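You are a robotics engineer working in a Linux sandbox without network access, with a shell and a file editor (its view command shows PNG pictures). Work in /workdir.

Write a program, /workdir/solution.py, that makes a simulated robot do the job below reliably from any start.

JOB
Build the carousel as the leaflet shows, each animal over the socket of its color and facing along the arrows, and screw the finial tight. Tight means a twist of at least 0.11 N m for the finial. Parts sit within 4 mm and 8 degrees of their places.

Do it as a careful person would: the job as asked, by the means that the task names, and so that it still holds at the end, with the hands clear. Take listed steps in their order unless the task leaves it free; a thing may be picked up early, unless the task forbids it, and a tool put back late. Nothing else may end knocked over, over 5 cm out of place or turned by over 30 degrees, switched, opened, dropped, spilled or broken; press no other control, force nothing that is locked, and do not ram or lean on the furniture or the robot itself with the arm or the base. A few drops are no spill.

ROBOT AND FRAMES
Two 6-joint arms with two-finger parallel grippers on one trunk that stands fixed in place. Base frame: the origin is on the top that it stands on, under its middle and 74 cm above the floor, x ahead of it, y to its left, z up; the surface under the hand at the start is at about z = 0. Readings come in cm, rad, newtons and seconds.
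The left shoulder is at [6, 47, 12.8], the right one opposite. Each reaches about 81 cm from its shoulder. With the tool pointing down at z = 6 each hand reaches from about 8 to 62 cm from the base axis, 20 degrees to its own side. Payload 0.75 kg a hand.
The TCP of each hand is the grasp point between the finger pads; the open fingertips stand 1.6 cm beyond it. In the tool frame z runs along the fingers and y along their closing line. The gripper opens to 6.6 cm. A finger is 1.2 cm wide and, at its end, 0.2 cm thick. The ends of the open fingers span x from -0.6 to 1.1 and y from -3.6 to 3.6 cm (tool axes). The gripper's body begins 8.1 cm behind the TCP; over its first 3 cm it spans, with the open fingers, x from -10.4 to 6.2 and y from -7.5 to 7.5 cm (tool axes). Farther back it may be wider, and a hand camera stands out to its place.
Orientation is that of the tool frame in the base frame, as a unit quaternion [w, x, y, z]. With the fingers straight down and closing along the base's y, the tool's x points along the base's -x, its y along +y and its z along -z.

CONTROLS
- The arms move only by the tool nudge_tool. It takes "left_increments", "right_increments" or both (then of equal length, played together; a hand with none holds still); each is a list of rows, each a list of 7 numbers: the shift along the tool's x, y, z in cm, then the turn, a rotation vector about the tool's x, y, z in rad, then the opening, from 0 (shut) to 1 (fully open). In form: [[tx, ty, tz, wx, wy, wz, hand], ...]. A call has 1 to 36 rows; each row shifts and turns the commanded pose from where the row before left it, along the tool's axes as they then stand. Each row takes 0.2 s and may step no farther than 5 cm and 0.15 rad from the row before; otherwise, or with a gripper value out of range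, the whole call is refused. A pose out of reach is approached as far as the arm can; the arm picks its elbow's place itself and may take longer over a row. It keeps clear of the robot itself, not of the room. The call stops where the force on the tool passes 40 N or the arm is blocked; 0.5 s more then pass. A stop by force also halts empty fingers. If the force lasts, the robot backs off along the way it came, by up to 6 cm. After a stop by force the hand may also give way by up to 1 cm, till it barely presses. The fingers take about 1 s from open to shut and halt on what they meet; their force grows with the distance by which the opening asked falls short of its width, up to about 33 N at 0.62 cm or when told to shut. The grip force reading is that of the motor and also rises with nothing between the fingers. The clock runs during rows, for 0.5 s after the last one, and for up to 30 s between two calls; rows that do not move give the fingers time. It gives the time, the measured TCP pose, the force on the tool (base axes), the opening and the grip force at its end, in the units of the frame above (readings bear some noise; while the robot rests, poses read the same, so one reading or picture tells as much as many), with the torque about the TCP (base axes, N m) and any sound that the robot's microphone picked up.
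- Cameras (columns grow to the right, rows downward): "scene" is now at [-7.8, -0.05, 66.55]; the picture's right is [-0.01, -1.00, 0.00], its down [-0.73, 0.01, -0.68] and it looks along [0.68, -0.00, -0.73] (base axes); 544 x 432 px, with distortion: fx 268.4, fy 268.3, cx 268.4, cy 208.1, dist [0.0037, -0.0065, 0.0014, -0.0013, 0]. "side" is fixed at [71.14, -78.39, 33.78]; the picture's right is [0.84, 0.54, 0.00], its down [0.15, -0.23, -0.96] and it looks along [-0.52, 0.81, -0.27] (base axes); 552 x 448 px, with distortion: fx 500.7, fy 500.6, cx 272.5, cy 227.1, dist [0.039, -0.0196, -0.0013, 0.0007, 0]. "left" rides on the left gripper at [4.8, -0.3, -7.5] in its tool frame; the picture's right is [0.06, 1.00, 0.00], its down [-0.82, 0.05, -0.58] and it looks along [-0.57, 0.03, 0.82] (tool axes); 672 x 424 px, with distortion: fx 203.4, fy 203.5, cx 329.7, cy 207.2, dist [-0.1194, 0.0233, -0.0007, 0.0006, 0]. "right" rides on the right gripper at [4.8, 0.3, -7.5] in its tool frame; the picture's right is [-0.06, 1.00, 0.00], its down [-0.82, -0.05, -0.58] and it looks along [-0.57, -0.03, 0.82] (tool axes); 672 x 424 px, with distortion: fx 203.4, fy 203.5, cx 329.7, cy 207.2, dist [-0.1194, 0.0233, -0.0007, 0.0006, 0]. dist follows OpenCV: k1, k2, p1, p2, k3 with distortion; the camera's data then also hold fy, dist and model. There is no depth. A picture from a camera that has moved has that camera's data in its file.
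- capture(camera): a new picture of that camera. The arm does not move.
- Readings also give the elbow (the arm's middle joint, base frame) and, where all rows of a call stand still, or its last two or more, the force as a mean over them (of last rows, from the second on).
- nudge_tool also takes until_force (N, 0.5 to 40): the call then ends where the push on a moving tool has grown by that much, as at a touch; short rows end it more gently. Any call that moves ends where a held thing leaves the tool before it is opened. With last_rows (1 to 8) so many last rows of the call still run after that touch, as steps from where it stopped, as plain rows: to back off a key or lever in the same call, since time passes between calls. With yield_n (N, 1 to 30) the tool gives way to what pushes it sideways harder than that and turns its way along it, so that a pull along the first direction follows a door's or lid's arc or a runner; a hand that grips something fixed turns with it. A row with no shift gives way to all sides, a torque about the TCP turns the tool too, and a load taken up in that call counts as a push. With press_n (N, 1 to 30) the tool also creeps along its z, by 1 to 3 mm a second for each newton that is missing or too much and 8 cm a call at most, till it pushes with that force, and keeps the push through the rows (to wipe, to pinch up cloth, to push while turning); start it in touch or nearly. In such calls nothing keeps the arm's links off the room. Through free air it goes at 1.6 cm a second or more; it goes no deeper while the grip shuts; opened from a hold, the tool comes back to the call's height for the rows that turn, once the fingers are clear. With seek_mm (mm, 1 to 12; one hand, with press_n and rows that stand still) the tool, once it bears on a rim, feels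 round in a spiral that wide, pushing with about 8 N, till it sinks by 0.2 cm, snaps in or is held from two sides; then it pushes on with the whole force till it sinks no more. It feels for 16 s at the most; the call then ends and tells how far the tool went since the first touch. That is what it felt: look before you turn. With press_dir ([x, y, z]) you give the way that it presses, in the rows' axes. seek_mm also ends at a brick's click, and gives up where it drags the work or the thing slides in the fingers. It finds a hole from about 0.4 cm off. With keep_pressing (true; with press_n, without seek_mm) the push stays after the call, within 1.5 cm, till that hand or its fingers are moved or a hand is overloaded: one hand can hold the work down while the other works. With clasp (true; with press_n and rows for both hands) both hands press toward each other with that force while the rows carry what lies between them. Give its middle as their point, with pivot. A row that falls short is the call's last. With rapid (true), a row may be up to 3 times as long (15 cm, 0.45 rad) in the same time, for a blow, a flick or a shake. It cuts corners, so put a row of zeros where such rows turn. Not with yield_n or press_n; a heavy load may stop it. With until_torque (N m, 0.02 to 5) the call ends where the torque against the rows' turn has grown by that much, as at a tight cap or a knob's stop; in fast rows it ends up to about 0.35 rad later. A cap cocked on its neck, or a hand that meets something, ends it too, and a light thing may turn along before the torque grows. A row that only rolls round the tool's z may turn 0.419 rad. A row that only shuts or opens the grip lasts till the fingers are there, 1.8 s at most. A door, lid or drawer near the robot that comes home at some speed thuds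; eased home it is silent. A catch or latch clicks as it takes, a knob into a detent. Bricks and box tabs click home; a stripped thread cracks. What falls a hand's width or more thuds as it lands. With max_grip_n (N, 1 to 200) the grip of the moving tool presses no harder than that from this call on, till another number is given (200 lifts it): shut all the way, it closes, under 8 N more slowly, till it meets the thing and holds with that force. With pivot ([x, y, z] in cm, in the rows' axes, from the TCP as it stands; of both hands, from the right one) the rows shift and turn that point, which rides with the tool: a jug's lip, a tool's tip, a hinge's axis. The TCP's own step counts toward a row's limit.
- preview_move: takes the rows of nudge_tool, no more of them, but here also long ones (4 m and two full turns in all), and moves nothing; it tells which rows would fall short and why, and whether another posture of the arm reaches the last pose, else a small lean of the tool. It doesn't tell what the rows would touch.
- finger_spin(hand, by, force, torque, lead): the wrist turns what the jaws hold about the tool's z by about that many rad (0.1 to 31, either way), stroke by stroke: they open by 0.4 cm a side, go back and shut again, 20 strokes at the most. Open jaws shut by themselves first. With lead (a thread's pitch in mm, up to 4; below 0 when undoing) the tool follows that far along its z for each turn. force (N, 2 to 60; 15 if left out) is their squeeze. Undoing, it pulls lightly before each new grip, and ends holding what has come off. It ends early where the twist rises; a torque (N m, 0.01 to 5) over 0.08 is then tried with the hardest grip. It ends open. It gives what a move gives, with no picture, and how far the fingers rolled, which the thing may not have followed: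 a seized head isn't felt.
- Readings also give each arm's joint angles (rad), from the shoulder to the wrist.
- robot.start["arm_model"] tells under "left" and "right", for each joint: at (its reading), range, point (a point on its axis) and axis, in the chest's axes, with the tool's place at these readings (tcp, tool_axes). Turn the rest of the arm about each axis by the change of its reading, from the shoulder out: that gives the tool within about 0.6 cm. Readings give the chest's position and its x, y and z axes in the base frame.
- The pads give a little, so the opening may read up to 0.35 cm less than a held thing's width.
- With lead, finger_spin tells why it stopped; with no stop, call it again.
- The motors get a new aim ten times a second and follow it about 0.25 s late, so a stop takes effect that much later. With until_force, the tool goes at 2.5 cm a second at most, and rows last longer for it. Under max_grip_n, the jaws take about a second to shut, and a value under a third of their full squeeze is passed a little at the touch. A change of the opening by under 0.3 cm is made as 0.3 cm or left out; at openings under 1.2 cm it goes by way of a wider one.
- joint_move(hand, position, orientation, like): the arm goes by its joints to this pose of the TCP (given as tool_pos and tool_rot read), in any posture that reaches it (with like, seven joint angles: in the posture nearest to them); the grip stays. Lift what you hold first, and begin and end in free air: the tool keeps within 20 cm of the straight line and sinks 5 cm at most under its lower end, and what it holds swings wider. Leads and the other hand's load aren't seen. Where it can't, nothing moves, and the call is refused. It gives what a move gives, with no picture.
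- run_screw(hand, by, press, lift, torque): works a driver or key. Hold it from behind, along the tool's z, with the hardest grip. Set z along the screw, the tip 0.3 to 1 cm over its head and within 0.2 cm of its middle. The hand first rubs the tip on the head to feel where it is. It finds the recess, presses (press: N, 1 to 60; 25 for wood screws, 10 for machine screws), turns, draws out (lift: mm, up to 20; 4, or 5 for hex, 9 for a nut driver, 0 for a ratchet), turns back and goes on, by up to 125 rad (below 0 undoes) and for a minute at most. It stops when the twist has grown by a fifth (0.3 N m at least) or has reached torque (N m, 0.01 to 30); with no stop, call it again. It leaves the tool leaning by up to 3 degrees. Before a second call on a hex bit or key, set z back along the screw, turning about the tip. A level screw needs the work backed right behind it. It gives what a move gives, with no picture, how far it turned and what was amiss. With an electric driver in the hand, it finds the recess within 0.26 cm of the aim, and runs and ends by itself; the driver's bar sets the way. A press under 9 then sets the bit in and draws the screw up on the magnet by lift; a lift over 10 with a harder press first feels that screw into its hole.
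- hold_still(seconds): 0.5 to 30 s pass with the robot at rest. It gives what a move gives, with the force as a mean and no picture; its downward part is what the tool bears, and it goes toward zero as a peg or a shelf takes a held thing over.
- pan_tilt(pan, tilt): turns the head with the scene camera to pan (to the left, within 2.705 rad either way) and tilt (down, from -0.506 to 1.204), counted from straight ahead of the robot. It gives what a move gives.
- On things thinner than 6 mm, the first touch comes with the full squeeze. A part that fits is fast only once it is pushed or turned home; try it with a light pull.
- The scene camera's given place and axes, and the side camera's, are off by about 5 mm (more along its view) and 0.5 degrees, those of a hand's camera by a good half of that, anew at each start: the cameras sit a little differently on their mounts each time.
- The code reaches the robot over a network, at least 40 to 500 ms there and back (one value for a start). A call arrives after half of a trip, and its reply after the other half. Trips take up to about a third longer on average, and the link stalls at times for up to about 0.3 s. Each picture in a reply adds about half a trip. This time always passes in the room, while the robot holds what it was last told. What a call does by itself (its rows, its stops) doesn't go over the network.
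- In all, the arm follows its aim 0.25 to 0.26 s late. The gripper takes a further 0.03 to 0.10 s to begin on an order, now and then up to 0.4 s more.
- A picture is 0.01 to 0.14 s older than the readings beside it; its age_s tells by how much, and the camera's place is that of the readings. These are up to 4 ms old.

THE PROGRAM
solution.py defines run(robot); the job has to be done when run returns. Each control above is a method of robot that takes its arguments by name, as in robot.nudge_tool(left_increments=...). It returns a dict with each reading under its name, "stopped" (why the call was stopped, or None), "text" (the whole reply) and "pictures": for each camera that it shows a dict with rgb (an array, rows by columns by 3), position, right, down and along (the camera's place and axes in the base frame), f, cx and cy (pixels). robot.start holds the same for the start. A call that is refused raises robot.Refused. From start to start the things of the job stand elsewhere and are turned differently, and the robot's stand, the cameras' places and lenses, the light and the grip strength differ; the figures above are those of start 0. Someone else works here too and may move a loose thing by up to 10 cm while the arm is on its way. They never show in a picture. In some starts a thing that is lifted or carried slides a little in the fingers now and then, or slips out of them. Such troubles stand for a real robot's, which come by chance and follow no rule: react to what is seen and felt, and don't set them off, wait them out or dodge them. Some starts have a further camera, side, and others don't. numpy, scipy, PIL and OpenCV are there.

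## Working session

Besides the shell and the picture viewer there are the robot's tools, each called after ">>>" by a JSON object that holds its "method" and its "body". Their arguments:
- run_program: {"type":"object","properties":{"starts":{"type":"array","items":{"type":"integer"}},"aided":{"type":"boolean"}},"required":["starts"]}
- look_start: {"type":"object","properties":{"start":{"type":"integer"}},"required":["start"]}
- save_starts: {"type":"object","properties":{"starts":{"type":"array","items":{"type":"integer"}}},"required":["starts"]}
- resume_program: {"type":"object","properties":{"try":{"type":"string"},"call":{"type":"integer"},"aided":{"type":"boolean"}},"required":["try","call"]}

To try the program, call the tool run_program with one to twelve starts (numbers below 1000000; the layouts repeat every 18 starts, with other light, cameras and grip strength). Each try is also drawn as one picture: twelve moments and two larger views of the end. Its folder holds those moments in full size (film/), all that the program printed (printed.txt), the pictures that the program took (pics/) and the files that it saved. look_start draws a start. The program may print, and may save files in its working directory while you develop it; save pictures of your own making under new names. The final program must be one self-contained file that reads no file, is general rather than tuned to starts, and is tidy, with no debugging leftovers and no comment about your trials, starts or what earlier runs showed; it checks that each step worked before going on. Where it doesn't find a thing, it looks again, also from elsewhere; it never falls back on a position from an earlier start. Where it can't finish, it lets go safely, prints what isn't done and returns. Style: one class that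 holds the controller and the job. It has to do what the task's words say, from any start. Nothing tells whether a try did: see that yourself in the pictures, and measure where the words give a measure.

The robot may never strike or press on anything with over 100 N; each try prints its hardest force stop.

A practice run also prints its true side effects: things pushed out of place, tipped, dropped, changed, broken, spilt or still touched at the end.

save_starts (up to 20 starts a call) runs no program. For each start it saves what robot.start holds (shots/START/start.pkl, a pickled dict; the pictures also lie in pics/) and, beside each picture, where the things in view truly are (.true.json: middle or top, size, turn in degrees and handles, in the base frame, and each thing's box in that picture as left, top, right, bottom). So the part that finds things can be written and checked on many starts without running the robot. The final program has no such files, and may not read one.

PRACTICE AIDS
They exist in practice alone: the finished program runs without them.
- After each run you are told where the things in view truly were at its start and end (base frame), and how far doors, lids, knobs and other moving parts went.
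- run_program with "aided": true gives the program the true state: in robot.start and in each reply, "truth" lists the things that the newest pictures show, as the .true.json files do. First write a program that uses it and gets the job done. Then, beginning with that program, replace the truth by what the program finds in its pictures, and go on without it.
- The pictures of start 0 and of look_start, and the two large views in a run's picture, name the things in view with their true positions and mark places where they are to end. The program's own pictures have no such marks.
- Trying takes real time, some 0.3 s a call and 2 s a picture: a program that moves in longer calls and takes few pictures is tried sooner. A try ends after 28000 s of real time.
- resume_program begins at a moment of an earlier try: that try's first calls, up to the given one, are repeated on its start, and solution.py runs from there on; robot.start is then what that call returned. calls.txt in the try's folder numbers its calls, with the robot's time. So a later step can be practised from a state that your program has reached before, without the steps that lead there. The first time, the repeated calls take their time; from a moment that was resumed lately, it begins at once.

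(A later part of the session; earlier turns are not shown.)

View /workdir/v/sc1.png

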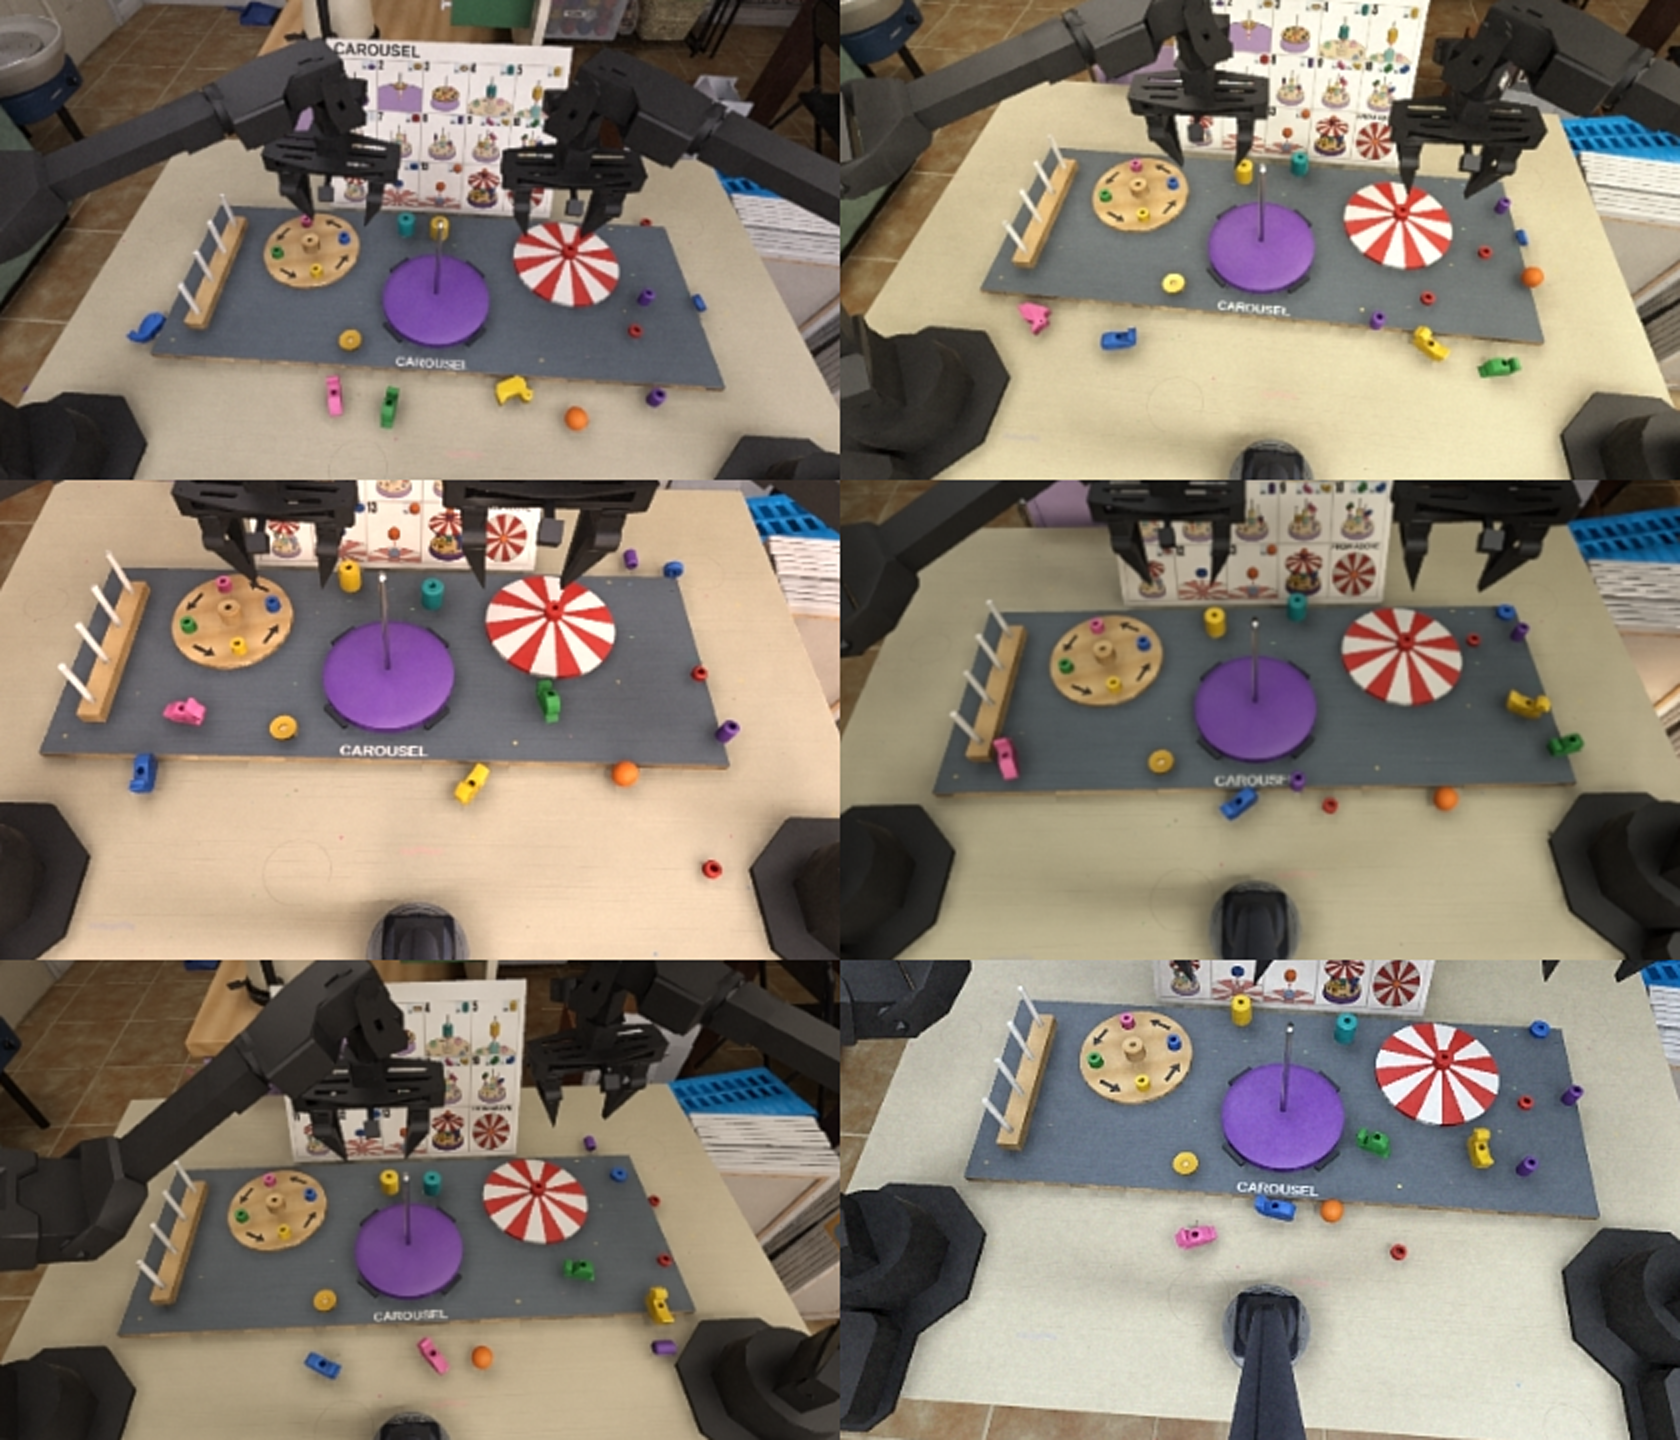

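View /workdir/v/sc2.png

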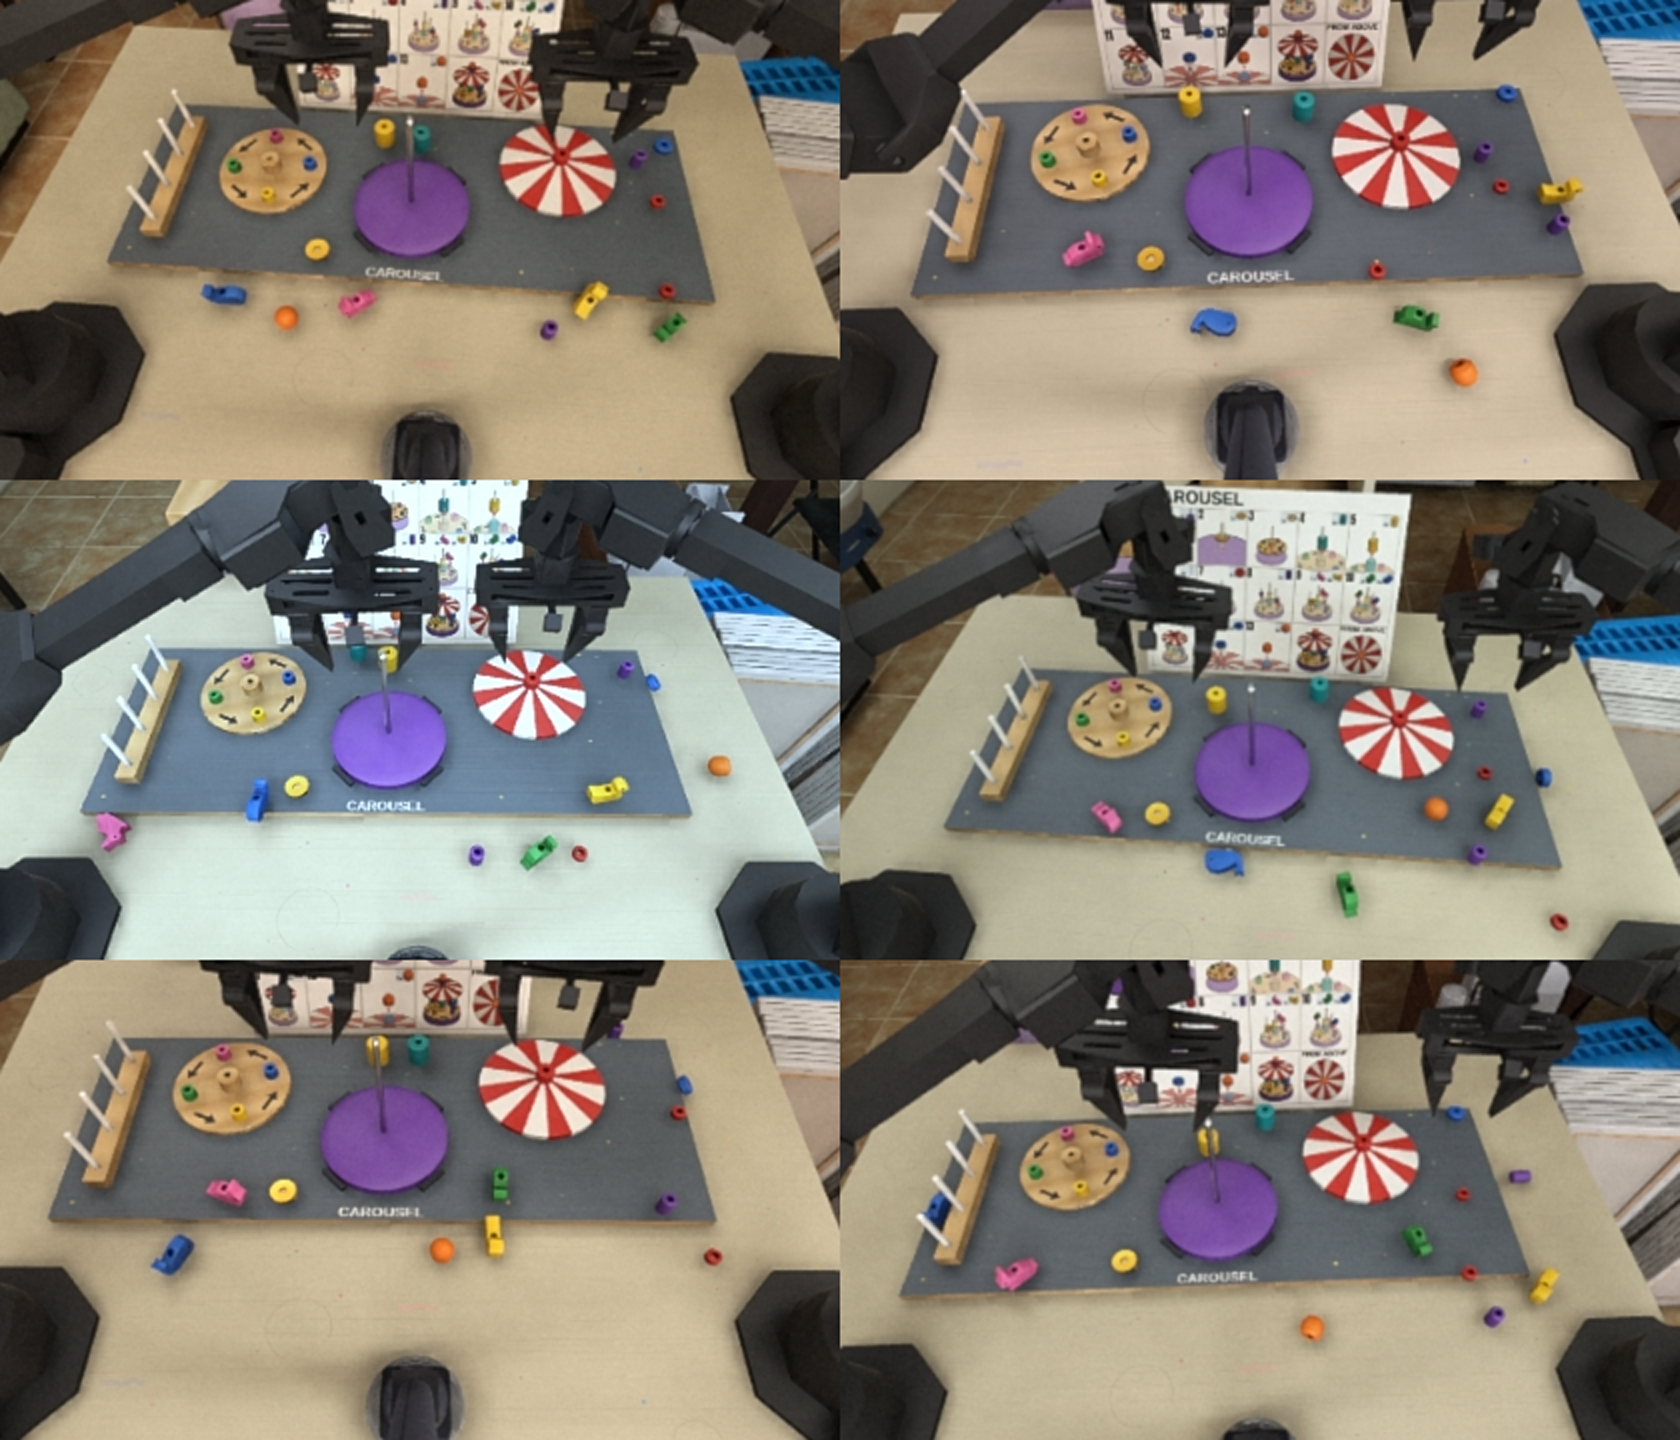

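```bash
cd /workdir; python3 -c "
import json,glob
for s in range(11,18):
    th={}
    for f in glob.glob(f'shots/{s}/pics/*.true.json'):
        for t in json.load(open(f))['things']:
            th[(t['name'],tuple(t['centre']))]=t
    print('==',s, ' | '.join(f\"{th[k]['name'][:14]} {th[k]['centre']} {th[k]['yaw']:.0f} {th[k]['tilt']}\" for k in sorted(th) if 'pole' not in k[0]))
"
mkdir -p dev; cat > dev/base0.py <<'E'
import numpy as np, cv2, pickle
from scipy.spatial.transform import Rotation as Rot
DOWN=np.diag([-1.,1,-1])
def rz(a): return Rot.from_rotvec([0,0,a]).as_matrix()
def ry(a): return Rot.from_rotvec([0,a,0]).as_matrix()
def rx(a): return Rot.from_rotvec([a,0,0]).as_matrix()
def qm(q): return Rot.from_quat([q[1],q[2],q[3],q[0]]).as_matrix()
class B:
    def __init__(s,robot):
        s.r=robot; s.last=robot.start; s.cmd={h:s.pose(h) for h in('left','right')}; s.op={'left':1.,'right':1.}
        s.log=[]
    def pose(s,h): return np.array(s.last[h+'_tool_pos'],float),qm(s.last[h+'_tool_rot'])
    def rows(s,h,p,R,op=None,step=3,astep=.14):
        p0,R0=s.cmd[h]; op=s.op[h] if op is None else op
        w=Rot.from_matrix(R0.T@R).as_rotvec()
        n=int(max(1,np.ceil(np.linalg.norm(p-p0)/step),np.ceil(np.linalg.norm(w)/astep)))
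        out=[]
        for i in range(n):
            Ri=R0@Rot.from_rotvec(w*i/n).as_matrix()
            out.append([*map(float,Ri.T@(p-p0)/n),*map(float,w/n),float(op)])
        s.cmd[h]=(p,R); s.op[h]=op
        return out
    def go(s,h,p,R,op=None,step=3,**k):
        p=np.array(p,float); rows=s.rows(h,p,R,op,step)
        while rows:
            s.last=s.r.nudge_tool(**{h+'_increments':rows[:36]},**k); rows=rows[36:]
        q,Q=s.pose(h)
        print(h,'go',p.round(2),'err',(q-p).round(2),np.degrees(Rot.from_matrix(Q@R.T).as_rotvec()).round(1),s.last['stopped'],'F',s.last[h+'_force'],'t',s.last['clock'],list(s.last.get('pictures',{})))
        return s.last
    def cap(s,c):
        r=s.r.capture(camera=c); s.log.append(r); return r['pictures'][c]
    def save(s): pickle.dump(s.log,open('log.pkl','wb'))
E
cat dev/base0.py > solution.py; cat >> solution.py <<'E'
def run(robot):
    b=B(robot)
    print([a for a in dir(robot) if not a.startswith('_')])
    r=b.go('right',[30,-35,28],DOWN)
    print(r['text'])
    b.go('left',[30,35,28],DOWN)
    b.cap('scene')
    b.go('left',[42,14,30],DOWN)
    R=ry(-0.3)@DOWN
    for z,x in((22,56),(15,51)):
      for y in (16,8,0,-8)[::1 if z==22 else -1]:
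        b.go('left',[x,y,z+4],R); b.cap('left')
    b.go('left',[42,14,30],DOWN)
    print(b.last['text'])
    b.save()
E
```

```text
== 11 brass washer [21.0, 12.0, 2.2] -90 0 | carousel platf [38.5, 21.5, 2.7] -70 0 | column drum [44.5, -9.1, 3.0] -27 0 | column drum [46.9, 6.6, 3.0] 167 0 | crown ring [47.5, -38.6, 1.8] 35 0 | long bead [23.5, -33.1, 2.6] -134 0 | short bead [11.2, -16.2, 0.6] -178 0 | short bead [34.1, -34.7, 1.8] 26 0 | striped canopy [38.5, -22.5, 3.3] -90 0 | wooden duck [25.6, -27.1, 3.1] 8 0 | wooden rabbit [11.2, 9.6, 2.0] 112 0 | wooden whale [15.7, -0.2, 1.6] -100 0
== 12 brass washer [26.0, 17.0, 2.2] -90 0 | carousel platf [40.2, 26.5, 2.7] -83 0 | column drum [46.7, 4.0, 3.0] 52 0 | column drum [47.5, 9.8, 3.0] -157 0 | crown ring [49.2, -34.7, 1.8] 22 0 | long bead [16.8, -14.8, 1.4] 52 0 | short bead [23.4, -30.8, 1.8] -177 0 | short bead [38.1, -32.0, 1.8] -90 0 | striped canopy [43.5, -17.5, 3.3] -90 0 | wooden duck [21.0, -20.2, 2.5] -36 28 | wooden rabbit [18.8, 10.5, 2.0] 128 0 | wooden whale [18.6, 28.3, 1.6] -89 0
== 13 brass washer [21.0, 12.0, 2.2] -90 0 | carousel platf [38.5, 21.5, 2.7] -70 0 | column drum [44.3, -8.8, 3.0] -67 0 | column drum [45.8, 7.5, 3.0] 31 0 | crown ring [46.9, -39.7, 1.8] -59 0 | long bead [23.9, -40.3, 2.6] -27 0 | short bead [18.5, -16.2, 1.8] 165 0 | short bead [30.4, -34.7, 1.8] 2 0 | striped canopy [36.4, -21.3, 3.3] -88 0 | wooden duck [28.7, -41.8, 3.1] -88 0 | wooden rabbit [22.3, 20.4, 3.2] -65 0 | wooden whale [12.7, 4.2, 0.8] -104 90
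== 14 brass washer [26.0, 17.0, 2.2] -90 0 | carousel platf [43.5, 26.5, 2.7] -70 0 | column drum [49.3, 5.2, 3.0] 105 0 | column drum [51.7, 10.4, 3.0] 164 0 | crown ring [46.1, -38.3, 1.3] 94 42 | long bead [16.5, -7.5, 1.4] -74 0 | short bead [17.2, -21.1, 0.6] 140 0 | short bead [58.2, -29.3, 0.6] 62 0 | striped canopy [43.5, -17.5, 3.3] -90 0 | wooden duck [25.2, -25.8, 3.1] -80 0 | wooden rabbit [19.7, 41.7, 0.8] -115 90 | wooden whale [23.5, 21.8, 2.8] 175 0
== 15 brass washer [26.0, 17.0, 2.2] -90 0 | carousel platf [43.5, 26.5, 2.7] -70 0 | column drum [46.7, 11.2, 3.0] -128 0 | column drum [50.2, -5.4, 3.0] 39 0 | crown ring [36.5, -38.8, 1.3] -1 90 | long bead [22.8, -25.9, 2.6] -101 0 | short bead [15.5, -35.2, 0.6] -24 0 | short bead [36.3, -29.9, 1.8] 165 0 | striped canopy [43.5, -17.5, 3.3] -90 0 | wooden duck [29.2, -30.0, 3.1] 144 0 | wooden rabbit [25.0, 23.8, 3.2] -130 0 | wooden whale [20.1, 7.0, 0.8] 93 90
== 16 brass washer [26.0, 17.0, 2.2] -90 0 | carousel platf [43.5, 26.5, 2.7] -70 0 | column drum [49.0, 5.9, 3.0] -130 0 | column drum [49.2, 0.0, 3.0] -90 0 | crown ring [44.4, -38.3, 1.2] 16 47 | long bead [24.2, -30.9, 2.6] -62 0 | short bead [18.0, -36.1, 0.6] 10 0 | short bead [38.9, -35.9, 1.8] -62 0 | striped canopy [43.5, -17.5, 3.3] -90 0 | wooden duck [19.8, -9.3, 1.9] -179 0 | wooden rabbit [25.7, 24.0, 3.2] -111 0 | wooden whale [17.4, 29.3, 1.6] -25 0
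== 17 brass washer [26.0, 17.0, 2.2] -90 0 | carousel platf [43.5, 26.5, 2.7] -70 0 | column drum [46.0, 6.0, 3.0] 9 0 | column drum [51.0, -3.0, 3.0] 44 0 | crown ring [51.7, -34.5, 1.8] 127 0 | long bead [16.6, -30.7, 1.4] -174 0 | short bead [22.6, -29.0, 1.8] -9 0 | short bead [35.3, -31.4, 1.8] -109 0 | striped canopy [43.5, -17.5, 3.3] -90 0 | wooden duck [20.4, -38.2, 1.9] 139 0 | wooden rabbit [24.6, 30.9, 3.2] 133 0 | wooden whale [35.1, 44.5, 2.8] -14 0
```

>>> {"method": "run_program", "body": {"starts": [0], "aided": true}}

```text
start 0: the program ran to its end; ended at 22 s after 21 calls; force stops 0; side effects: none; picture: runs/002_start0/film.png
truly, at the start (base frame, cm): brass washer middle [26.0, 17.0, 2.2], turned -90.0 degrees; carousel platform middle [43.5, 26.5, 2.7], turned -70.0 degrees; column drum middle [51.8, 1.9, 3.0], turned 95.0 degrees; column drum middle [49.9, -2.6, 3.0], turned 5.0 degrees; striped canopy middle [40.7, -16.7, 3.3], turned 7.0 degrees; crown ring middle [54.5, -30.6, 1.2], turned 152.0 degrees; carousel pole middle [29.0, 41.0, 5.8], turned -90.0 degrees; short bead middle [24.3, -23.7, 1.8], turned -170.0 degrees; wooden duck middle [32.6, -35.2, 3.1], turned -50.0 degrees; carousel pole middle [35.0, 41.0, 5.8], turned -90.0 degrees; long bead middle [21.1, -7.0, 1.4], turned 125.0 degrees; wooden whale middle [29.5, 30.0, 2.8], turned 101.0 degrees; carousel pole middle [41.0, 41.0, 5.8], turned -90.0 degrees; short bead middle [46.8, -36.1, 1.8], turned -2.0 degrees; wooden rabbit middle [24.6, 39.3, 3.2], turned 97.0 degrees; carousel pole middle [47.0, 41.0, 5.8], turned -90.0 degrees
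truly, at the end (base frame, cm): brass washer middle [26.0, 17.0, 2.2], turned -90.0 degrees; carousel platform middle [43.5, 26.5, 2.7], turned -70.0 degrees; column drum middle [51.8, 1.9, 3.0], turned 95.0 degrees; column drum middle [49.9, -2.6, 3.0], turned 5.0 degrees; striped canopy middle [40.7, -16.7, 3.3], turned 7.0 degrees; crown ring middle [54.5, -30.6, 1.2], turned 152.0 degrees; carousel pole middle [29.0, 41.0, 5.8], turned -90.0 degrees; short bead middle [24.3, -23.7, 1.8], turned -170.0 degrees; wooden duck middle [32.6, -35.2, 3.1], turned -50.0 degrees; carousel pole middle [35.0, 41.0, 5.8], turned -90.0 degrees; long bead middle [21.1, -7.0, 1.4], turned 125.0 degrees; wooden whale middle [29.5, 30.0, 2.8], turned 101.0 degrees; carousel pole middle [41.0, 41.0, 5.8], turned -90.0 degrees; short bead middle [46.8, -36.1, 1.8], turned -2.0 degrees; wooden rabbit middle [24.6, 39.3, 3.2], turned 97.0 degrees; carousel pole middle [47.0, 41.0, 5.8], turned -90.0 degrees
18, 0.01]
left_width: 6.6
left_finger_force: 0.1
left_joint angles: [0.904, 0.286, 0.0, 1.101, 0.003, 1.772, 0.897]
left_elbow: [14.79, 35.91, 39.92]
right_tool_pos: [30.26, -35.01, 27.84]
right_tool_rot: [-0.001, 0.003, 1.0, 0.004]
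right_force: [6.4, 2.0, 2.1]
right_torque: [0.08, -0.23, 0.0]
right_width: 6.6
right_finger_force: 0.0
right_joint angles: [0.452, -0.283, 0.0, 1.702, 0.009, 1.721, 0.459]
right_elbow: [3.59, -48.2, 43.3]
right joints allow a turn about the tool's z of: [2.618, -3.491]
chest position: [0.0, 0.01, 12.8]
chest axes: [[1.0, 0.0, 0.0], [0.0, 1.0, 0.0], [0.0, 0.0, 1.0]]
head pan, tilt: [-0.007, 0.822]
left go [30. 35. 28.] err [0.07 0.03 0.1 ] [-0.5 -0.2  0.1] None F [5.6, -2.4, 2.9] t 4.6 []
left go [42. 14. 30.] err [-0.64  0.94  0.12] [-0.3  0.2 -0.3] None F [-4.9, 3.7, -3.8] t 7.5 []
left go [56. 16. 26.] err [-10.85  -0.67   2.01] [-0.  13.3  0.1] None F [3.9, -3.1, 0.7] t 8.9 []
left go [56.  8. 26.] err [-10.97   7.41   2.7 ] [-0.6 12.6  0. ] None F [-3.2, 3.1, -1.4] t 10.1 []
left go [56.  0. 26.] err [-11.02  15.26   2.5 ] [-0.3 12.8 -0.2] None F [2.9, -1.1, 1.4] t 11.4 []
left go [56. -8. 26.] err [-11.12  23.12   2.46] [-0.4 12.8 -0.3] None F [1.3, -1.2, 1.5] t 12.6 []
left go [51. -8. 19.] err [-12.55  22.79   3.26] [ 0.3 13.3 -0.3] None F [9.5, -9.7, 4.3] t 14.4 []
left go [51.  0. 19.] err [-12.51  22.98   3.3 ] [-0.  12.9  0.1] None F [8.5, -5.6, 3.8] t 16.1 []
left go [51.  8. 19.] err [-12.57  23.04   3.37] [-0.4 12.9  0.1] None F [8.1, -3.7, 3.7] t 17.8 []
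left go [51. 16. 19.] err [-12.57  23.07   3.29] [-0.6 13.1  0. ] None F [7.3, -1.6, 3.1] t 19.4 []
left go [42. 14. 30.] err [-10.21  23.48   5.04] [-0.8 12.3  0. ] None F [-6.5, 2.1, -6.3] t 21.5 []
clock: 21.5
left_tool_pos: [31.79, 37.48, 35.04]
left_tool_rot: [-0.107, 0.0, 0.994, -0.007]
left_force: [-6.5, 2.1, -6.3]
left_torque: [0.0, -0.13, 0.0]
left_width: 6.6
left_finger_force: 0.1
left_joint angles: [0.298, -0.075, 0.0, 1.257, 0.093, 2.161, 0.34]
left_elbow: [9.5, 45.89, 43.2]
right_tool_pos: [30.02, -35.13, 27.82]
right_tool_rot: [-0.003, 0.003, 1.0, 0.004]
right_force: [3.3, 1.2, -0.3]
right_torque: [-0.02, -0.08, -0.03]
right_width: 6.6
right_finger_force: 0.0
right_joint angles: [0.45, -0.288, 0.0, 1.709, 0.01, 1.724, 0.457]
right_elbow: [3.51, -48.2, 43.31]
left joints allow a turn about the tool's z of: [3.316, -2.618]
chest position: [0.0, 0.01, 12.8]
chest axes: [[1.0, 0.0, 0.0], [0.0, 1.0, 0.0], [0.0, 0.0, 1.0]]
head pan, tilt: [-0.007, 0.822]
```

```bash
cd /workdir; ls runs/002_start0 runs/002_start0/pics | head -40; cat runs/002_start0/calls.txt | cut -c1-200 | head -8; head -c 1500 runs/002_start0/printed.txt; python3 - <<'E'
import pickle,numpy as np
from scipy.spatial.transform import Rotation as Rot
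np.set_printoptions(precision=3,suppress=True)
for s in (0,1,9):
  d=pickle.load(open(f'shots/{s}/start.pkl','rb'))
  print(d['chest position'],d['chest axes'],d['head pan, tilt'],d['pictures']['scene']['position'],[ (c,p['f'],p['cx'],p['cy'],p['dist'],p['rgb'].shape) for c,p in d['pictures'].items()])
  for h in ('left','right'):
    m=d['arm_model'][h]
    T=np.eye(4); P=np.array(m['point']);A=np.array(m['axis']); q=np.array(m['at'])
    pts=[]
    for i in range(7):
        pts.append((T[:3,:3]@P[i]+T[:3,3],T[:3,:3]@A[i]))
        if i==2: continue
        R=Rot.from_rotvec(-q[i]*A[i]/np.linalg.norm(A[i])).as_matrix(); X=np.eye(4); X[:3,:3]=R; X[:3,3]=P[i]-R@P[i]; T=T@X
    if s==0:
      for p in pts: print(p)
    print('tcp',T[:3,:3]@m['tcp']+T[:3,3],(T[:3,:3]@np.array(m['tool_axes']).T).round(3).tolist())
E
```

```text
runs/002_start0:
calls.txt
film
film.png
log.pkl
pics
printed.txt
solution.py

runs/002_start0/pics:
000_left.json
000_left.png
000_right.json
000_right.png
000_scene.json
000_scene.png
000_side.json
000_side.png
003_scene.json
003_scene.png
006_left.json
006_left.png
009_left.json
009_left.png
011_left.json
011_left.png
013_left.json
013_left.png
015_left.json
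015_left.png
018_left.json
018_left.png
020_left.json
020_left.png
022_left.json
022_left.png
1 2.3 s nudge_tool
2 4.6 s nudge_tool
3 4.8 s capture
4 7.5 s nudge_tool
5 8.9 s nudge_tool
6 9.1 s capture
7 10.1 s nudge_tool
8 10.4 s capture
['Refused', 'start']
right go [ 30. -35.  28.] err [ 0.26 -0.01 -0.16] [ 0.5  0.1 -0.3] None F [6.4, 2.0, 2.1] t 2.3 []
clock: 2.3
left_tool_pos: [32.76, 12.92, 25.42]
left_tool_rot: [-0.006, 0.003, 1.0, 0.006]
left_force: [-3.4, 3.6, -3.9]
left_torque: [-0.12, -0.18, 0.01]
left_width: 6.6
left_finger_force: 0.1
left_joint angles: [0.904, 0.286, 0.0, 1.101, 0.003, 1.772, 0.897]
left_elbow: [14.79, 35.91, 39.92]
right_tool_pos: [30.26, -35.01, 27.84]
right_tool_rot: [-0.001, 0.003, 1.0, 0.004]
right_force: [6.4, 2.0, 2.1]
right_torque: [0.08, -0.23, 0.0]
right_width: 6.6
right_finger_force: 0.0
right_joint angles: [0.452, -0.283, 0.0, 1.702, 0.009, 1.721, 0.459]
right_elbow: [3.59, -48.2, 43.3]
right joints allow a turn about the tool's z of: [2.618, -3.491]
chest position: [0.0, 0.01, 12.8]
chest axes: [[1.0, 0.0, 0.0], [0.0, 1.0, 0.0], [0.0, 0.0, 1.0]]
head pan, tilt: [-0.007, 0.822]
left go [30. 35. 28.] err [0.07 0.03 0.1 ] [-0.5 -0.2  0.1] None F [5.6, -2.4, 2.9] t 4.6 []
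left go [42. 14. 30.] err [-0.64  0.94  0.12] [-0.3  0.2 -0.3] None F [-4.9, 3.7, -3.8] t 7.5 []
left go [56. 16. 26.] err [-10.85  -0.67   2.01] [-0.  13.3  0.1] None F [3.9, -3.1, 0.7] t 8.9 []
left go [56.  8. 26.] err [-10.97   7.41   2.7 ] [-0.6 12.6  0. ] None F [-3.2, 3.1, -1.4] t 10.1 []
left go [56.  0. 26.] err [-11.02  15.26   2.5 ] [-0.3 12.8 -0.2] None F [2.9, -1.1, 1.4] t 11.4 []
left go [56. -8. 26.] err [-11.12  23.12   2.46] [-0.4 12.8 -0.3] None F [1.3, -1.2, 1.5] t 12.6 []
left go [51.[0.0, 0.01, 12.8] [[1.0, -0.0002, 0.0], [0.0002, 1.0, 0.0], [0.0, 0.0, 1.0]] [-0.007, 0.822] [-7.8  -0.05 66.55] [('scene', 268.4, 268.4, 208.1, array([ 0.004, -0.006,  0.001, -0.001,  0.   ]), (432, 544, 3)), ('right', 203.4, 329.7, 207.2, array([-0.119,  0.023, -0.001,  0.001,  0.   ]), (424, 672, 3)), ('left', 203.4, 329.7, 207.2, array([-0.119,  0.023, -0.001,  0.001,  0.   ]), (424, 672, 3)), ('side', 500.7, 272.5, 227.1, array([ 0.039, -0.02 , -0.001,  0.001,  0.   ]), (448, 552, 3))]
(array([ 6. , 47. , -4.8]), array([ 0.,  0., -1.]))
(array([ 6., 47.,  0.]), array([-0.,  1.,  0.]))
(array([ 6., 47.,  0.]), array([0., 0., 0.]))
(array([11.954, 47.002, 30.007]), array([-0.,  1., -0.]))
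(array([11.955, 46.996, 50.003]), array([ 0.,  0., -1.]))
(array([11.957, 46.998, 60.01 ]), array([-0.,  1.,  0.]))
(array([11.966, 46.997, 70.482]), array([ 0.,  0., -1.]))
tcp [11.953 46.998 79.983] [[1.0, 0.001, -0.001], [-0.001, 1.0, -0.0], [0.001, 0.0, 1.0]]
(array([  6. , -47. ,  -4.8]), array([0., 0., 1.]))
(array([  6., -47.,   0.]), array([0., 1., 0.]))
(array([  6., -47.,   0.]), array([0., 0., 0.]))
(array([ 11.948, -47.003,  30.001]), array([ 0.,  1., -0.]))
(array([ 11.947, -47.001,  50.006]), array([-0.,  0.,  1.]))
(array([ 11.94 , -47.   ,  60.002]), array([-0.,  1., -0.]))
(array([ 11.934, -46.994,  70.483]), array([-0., -0.,  1.]))
tcp [ 11.925 -46.998  79.974] [[1.0, -0.001, -0.001], [0.001, 1.0, -0.0], [0.001, -0.0, 1.0]]
[-0.01, 0.0, 12.81] [[1.0, 0.0, 0.0], [0.0, 1.0, 0.0], [0.0, 0.0, 1.0]] [0.072, 1.033] [-9.08  0.5  64.95] [('scene', 292.2, 268.4, 208.1, array([ 0.004, -0.006,  0.001, -0.001,  0.   ]), (432, 544, 3)), ('right', 203.4, 329.7, 207.2, array([-0.119,  0.023, -0.001,  0.001,  0.   ]), (424, 672, 3)), ('left', 203.4, 329.7, 207.2, array([-0.119,  0.023, -0.001,  0.001,  0.   ]), (424, 672, 3)), ('side', 440.2, 272.5, 227.1, array([ 0.039, -0.02 , -0.001,  0.001,  0.   ]), (448, 552, 3))]
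tcp [11.956 46.991 79.993] [[1.0, 0.001, -0.001], [-0.001, 1.0, -0.0], [0.001, 0.0, 1.0]]
tcp [ 11.941 -47.008  79.973] [[1.0, -0.001, -0.001], [0.001, 1.0, 0.0], [0.001, -0.0, 1.0]]
[0.02, 0.03, 12.81] [[1.0, -0.0002, 0.0], [0.0002, 1.0, 0.0], [0.0, 0.0, 1.0]] [-0.017, 1.025] [-9.01 -0.13 65.01] [('scene', 263.3, 268.4, 208.1, array([ 0.004, -0.006,  0.001, -0.001,  0.   ]), (432, 544, 3)), ('right', 203.4, 329.7, 207.2, array([-0.119,  0.023, -0.001,  0.001,  0.   ]), (424, 672, 3)), ('left', 203.4, 329.7, 207.2, array([-0.119,  0.023, -0.001,  0.001,  0.   ]), (424, 672, 3)), ('side', 573.7, 272.5, 227.1, array([ 0.039, -0.02 , -0.001,  0.001,  0.   ]), (448, 552, 3))]
tcp [11.949 47.001 79.979] [[1.0, 0.001, -0.001], [-0.001, 1.0, -0.0], [0.001, -0.0, 1.0]]
tcp [ 11.949 -46.997  79.994] [[1.0, -0.001, -0.001], [0.001, 1.0, -0.0], [0.001, 0.0, 1.0]]
```

```bash
cd /workdir; cat > dev/kin.py <<'E'
SIDE={'left':1.,'right':-1.}
LIM=np.array([[-3.05,3.05],[-1.81,1.22],[0.035,3.1],[-3.05,3.05],[-1.83,2.199],[-3.05,3.05]])
def fk(h,q):
    s=SIDE[h]; R=rz(-s*q[0])@ry(q[1]); p=np.array([6,47*s,12.8])+R@[5.955,0,30]; e=p
    R=R@ry(q[2]); p=p+R@[0,0,30]; w=p
    R=R@rz(-s*q[3])@ry(q[4])@rz(-s*q[5])
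    return p+R@[0,0,19.99],R,e,w
def ik(h,p,R,flip=False):
    s=SIDE[h]; w=np.array(p)-19.99*R[:,2]-[6,47*s,12.8]
    yaw=np.arctan2(w[1],w[0]); r=np.hypot(w[0],w[1]); d=np.hypot(r,w[2]); a=np.hypot(5.955,30); off=np.arctan2(5.955,30)
    c=(d*d-a*a-900)/(60*a)
    if abs(c)>1: return None
    el=np.arccos(c); sh=np.arctan2(r,w[2])-np.arctan2(30*np.sin(el),a+30*np.cos(el))-off
    M=(rz(yaw)@ry(sh+el+off)).T@R
    b=np.arccos(np.clip(M[2,2],-1,1)); al=np.arctan2(M[1,2],M[0,2]); g=np.arctan2(M[2,1],-M[2,0])
    if flip: b=-b; al=(al+2*np.pi)%(2*np.pi)-np.pi; g=(g+2*np.pi)%(2*np.pi)-np.pi
    return np.array([-s*yaw,sh,el+off,-s*al,b,-s*g])
def okq(q,m=0.): return q is not None and bool(np.all(q>LIM[:,0]+m) and np.all(q<LIM[:,1]-m))
def tool(az,tilt,roll=0.): return rz(az)@ry(-tilt)@DOWN@rz(roll)
E
cat dev/base0.py dev/kin.py > lib0.py; python3 - <<'E'
from lib0 import *
np.set_printoptions(precision=3,suppress=True)
d=pickle.load(open('shots/0/start.pkl','rb'))
for h in SIDE:
    print(ik(h,d[h+'_tool_pos'],qm(d[h+'_tool_rot'])),d[h+'_joint angles'],fk(h,np.delete(d[h+'_joint angles'],2))[0],d[h+'_tool_pos'])
for p in ([50,16,20],[50,8,20],[50,0,20],[48,8,12],[48,0,12]):
    for t in (.6,.9,1.2):
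      print(p,t,ik('left',p,tool(-0.3,t)))
E
```

```text
[ 0.905  0.286  1.101 -0.001  1.772  0.898] [0.904, 0.284, 0.0, 1.103, 0.0, 1.772, 0.897] [32.761 12.999 25.426] [32.79, 12.95, 25.4]
[0.911 0.308 1.152 0.    1.697 0.905] [0.911, 0.309, 0.0, 1.152, 0.0, 1.696, 0.906] [ 33.159 -11.992  22.868] [33.14, -12.02, 22.91]
[50, 16, 20] 0.6 [ 0.694  0.26   1.437 -0.28   0.901  0.508]
[50, 16, 20] 0.9 [ 0.737  0.159  1.718 -0.72   0.527  0.931]
[50, 16, 20] 1.2 [ 0.772  0.145  1.926 -1.757  0.446  1.96 ]
[50, 8, 20] 0.6 [ 0.821  0.464  1.123 -0.331  1.044  0.613]
[50, 8, 20] 0.9 [ 0.869  0.344  1.448 -0.741  0.675  0.999]
[50, 8, 20] 1.2 [ 0.907  0.32   1.668 -1.531  0.561  1.771]
[50, 0, 20] 0.6 [ 0.92   0.804  0.526 -0.346  1.319  0.622]
[50, 0, 20] 0.9 [ 0.97   0.581  1.062 -0.702  0.853  0.965]
[50, 0, 20] 1.2 [ 1.008  0.529  1.327 -1.331  0.673  1.568]
[48, 8, 12] 0.6 [ 0.852  0.459  1.4   -0.425  0.801  0.775]
[48, 8, 12] 0.9 [ 0.904  0.396  1.651 -1.047  0.54   1.384]
[48, 8, 12] 1.2 [ 0.945  0.421  1.814 -1.872  0.627  2.203]
[48, 0, 12] 0.6 [ 0.95   0.699  0.986 -0.418  1.     0.796]
[48, 0, 12] 0.9 [ 1.003  0.602  1.3   -0.91   0.697  1.263]
[48, 0, 12] 1.2 [ 1.043  0.605  1.483 -1.61   0.683  1.943]
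```

```bash
cd /workdir; python3 -c "
import cv2
a=cv2.imread('runs/002_start0/pics/003_scene.png'); cv2.imwrite('v/a.png',cv2.resize(a[105:215,180:330],None,fx=8,fy=8,interpolation=cv2.INTER_CUBIC))"
```

```text
(no output)
```

View /workdir/v/a.png

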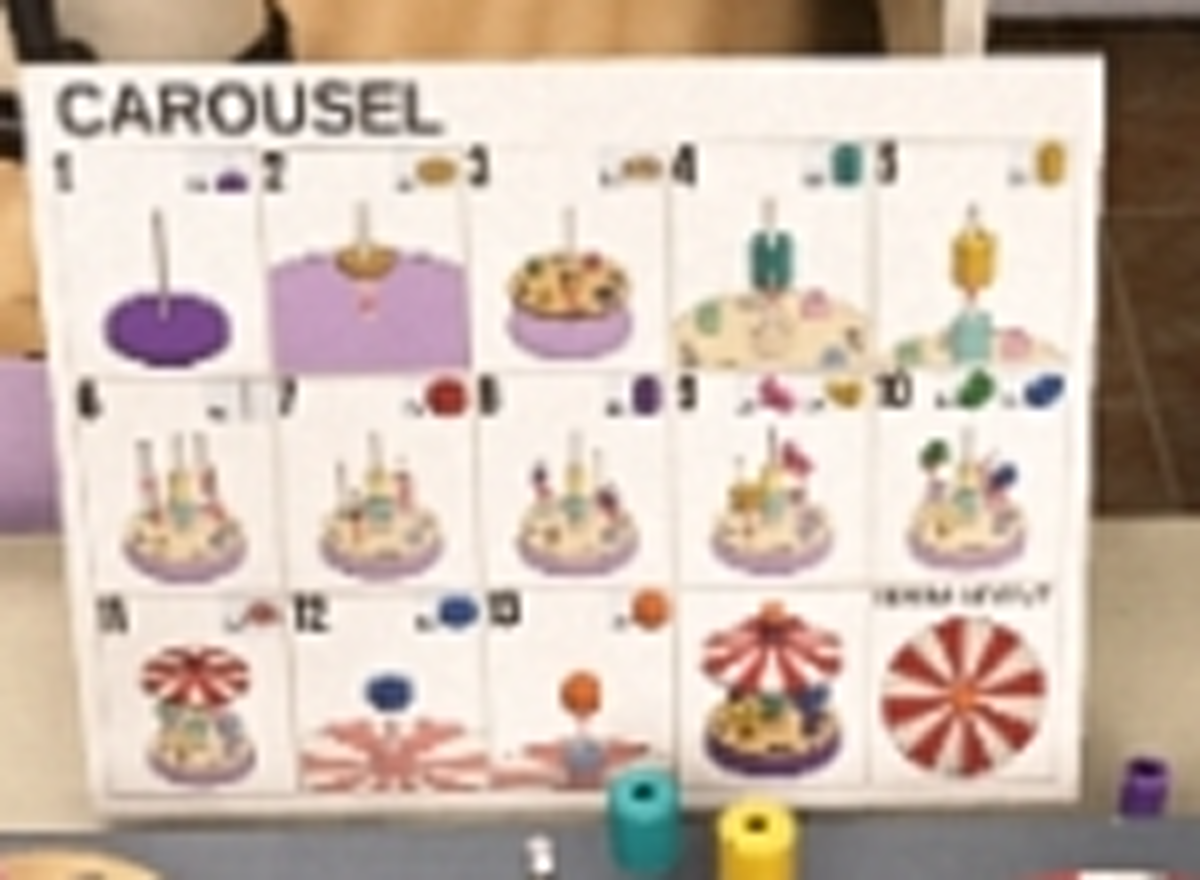

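```bash
cd /workdir; cat >> dev/kin.py <<'E'
def ray(c,uv):
    K=np.array([[c['f'],0,c['cx']],[0,c['fy'],c['cy']],[0,0,1]])
    n=cv2.undistortPointsIter(np.array(uv,float).reshape(-1,1,2),K,np.array(c['dist'],float),None,None,(3,30,1e-9)).reshape(-1,2)
    return n[:,:1]*np.array(c['right'])+n[:,1:]*np.array(c['down'])+np.array(c['along'])
def onz(c,uv,z):
    r=ray(c,uv); return np.array(c['position'])+r*((z-c['position'][2])/r[:,2:])
def proj(c,P):
    d=np.array(P,float).reshape(-1,3)-c['position']; z=d@c['along']; x=d@c['right']/z; y=d@c['down']/z
    k1,k2,p1,p2,k3=c['dist']; r=x*x+y*y; g=1+k1*r+k2*r*r+k3*r**3
    return np.stack([c['f']*(x*g+2*p1*x*y+p2*(r+2*x*x))+c['cx'],c['fy']*(y*g+p1*(r+2*y*y)+2*p2*x*y)+c['cy']],1)
E
cat dev/base0.py dev/kin.py > lib0.py; python3 - <<'E'
from lib0 import *
import json
np.set_printoptions(precision=2,suppress=True)
c=json.load(open('runs/002_start0/pics/003_scene.json'))
b=onz(c,[[192.1,206],[315,205]],0); print(b)
t=ray(c,[[182,113],[317.9,112.1]]); k=np.linalg.norm(b[0]-b[1])/np.linalg.norm(t[0]-t[1]); print(c['position']+t*k)
print(onz(c,[[60+381/2,90+322/2]],3.2), onz(c,[[60+375/2,90+243/2]],18))
E
```

```text
[[ 55.22  25.5    0.  ]
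 [ 55.4  -16.44   0.  ]]
[[ 70.29  26.04  25.87]
 [ 70.23 -15.9   26.09]]
[[34.69  4.67  3.2 ]] [[36.23  4.75 18.  ]]
```

```bash
cd /workdir; cat lib0.py > solution.py; cat >> solution.py <<'E'
def run(robot):
    b=B(robot)
    def go(h,p,az,t,roll=0):
        R=tool(az,t,roll); q=ik(h,p,R)
        if not okq(q,.02): print('unreach',h,p,q); return False
        b.go(h,p,R); return True
    n=np.array([-.866,0,.5]); up=np.array([.5,0,.866])
    go('right',[28,-35,22],0,0)
    go('left',[40,22,25],0,.3)
    for v,ys in((25,(20,12,4)),(16.5,(4,12,20)),(8.5,(20,))):
        for y in ys:
            p=np.array([55.3,y,0])+up*v+n*5
            if go('left',p,-.15,.75): b.cap('left')
    go('left',[45,24,18],0,.1); b.cap('left')
    go('left',[45,26,9],0,.0); b.cap('left')
    go('left',[30,30,14],0,.0)
    go('left',[29,30,7],0,.0); b.cap('left')
    go('left',[26,17,6],0,.0); b.cap('left')
    go('left',[24,17,5],0,.6); b.cap('left')
    go('left',[24,25,20],0,.0)
    go('left',[24,35,22],0,.0)
    go('right',[40,-18,22],0,.3)
    for v,ys in((25,(-10,-3)),(16.5,(-3,-10)),(10,(-10,-3))):
        for y in ys:
            p=np.array([55.3,y,0])+up*v+n*5
            if go('right',p,.25,.85): b.cap('right')
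    go('right',[42,-17,12],0.3,.3); b.cap('right')
    go('right',[32,-35,12],0,.0)
    go('right',[32,-35,8],0,.0); b.cap('right')
    go('right',[22,-35,7],0,.0); b.cap('right')
    go('right',[24,-14,7],0,.0); b.cap('right')
    b.save()
E
```

```text
(no output)
```

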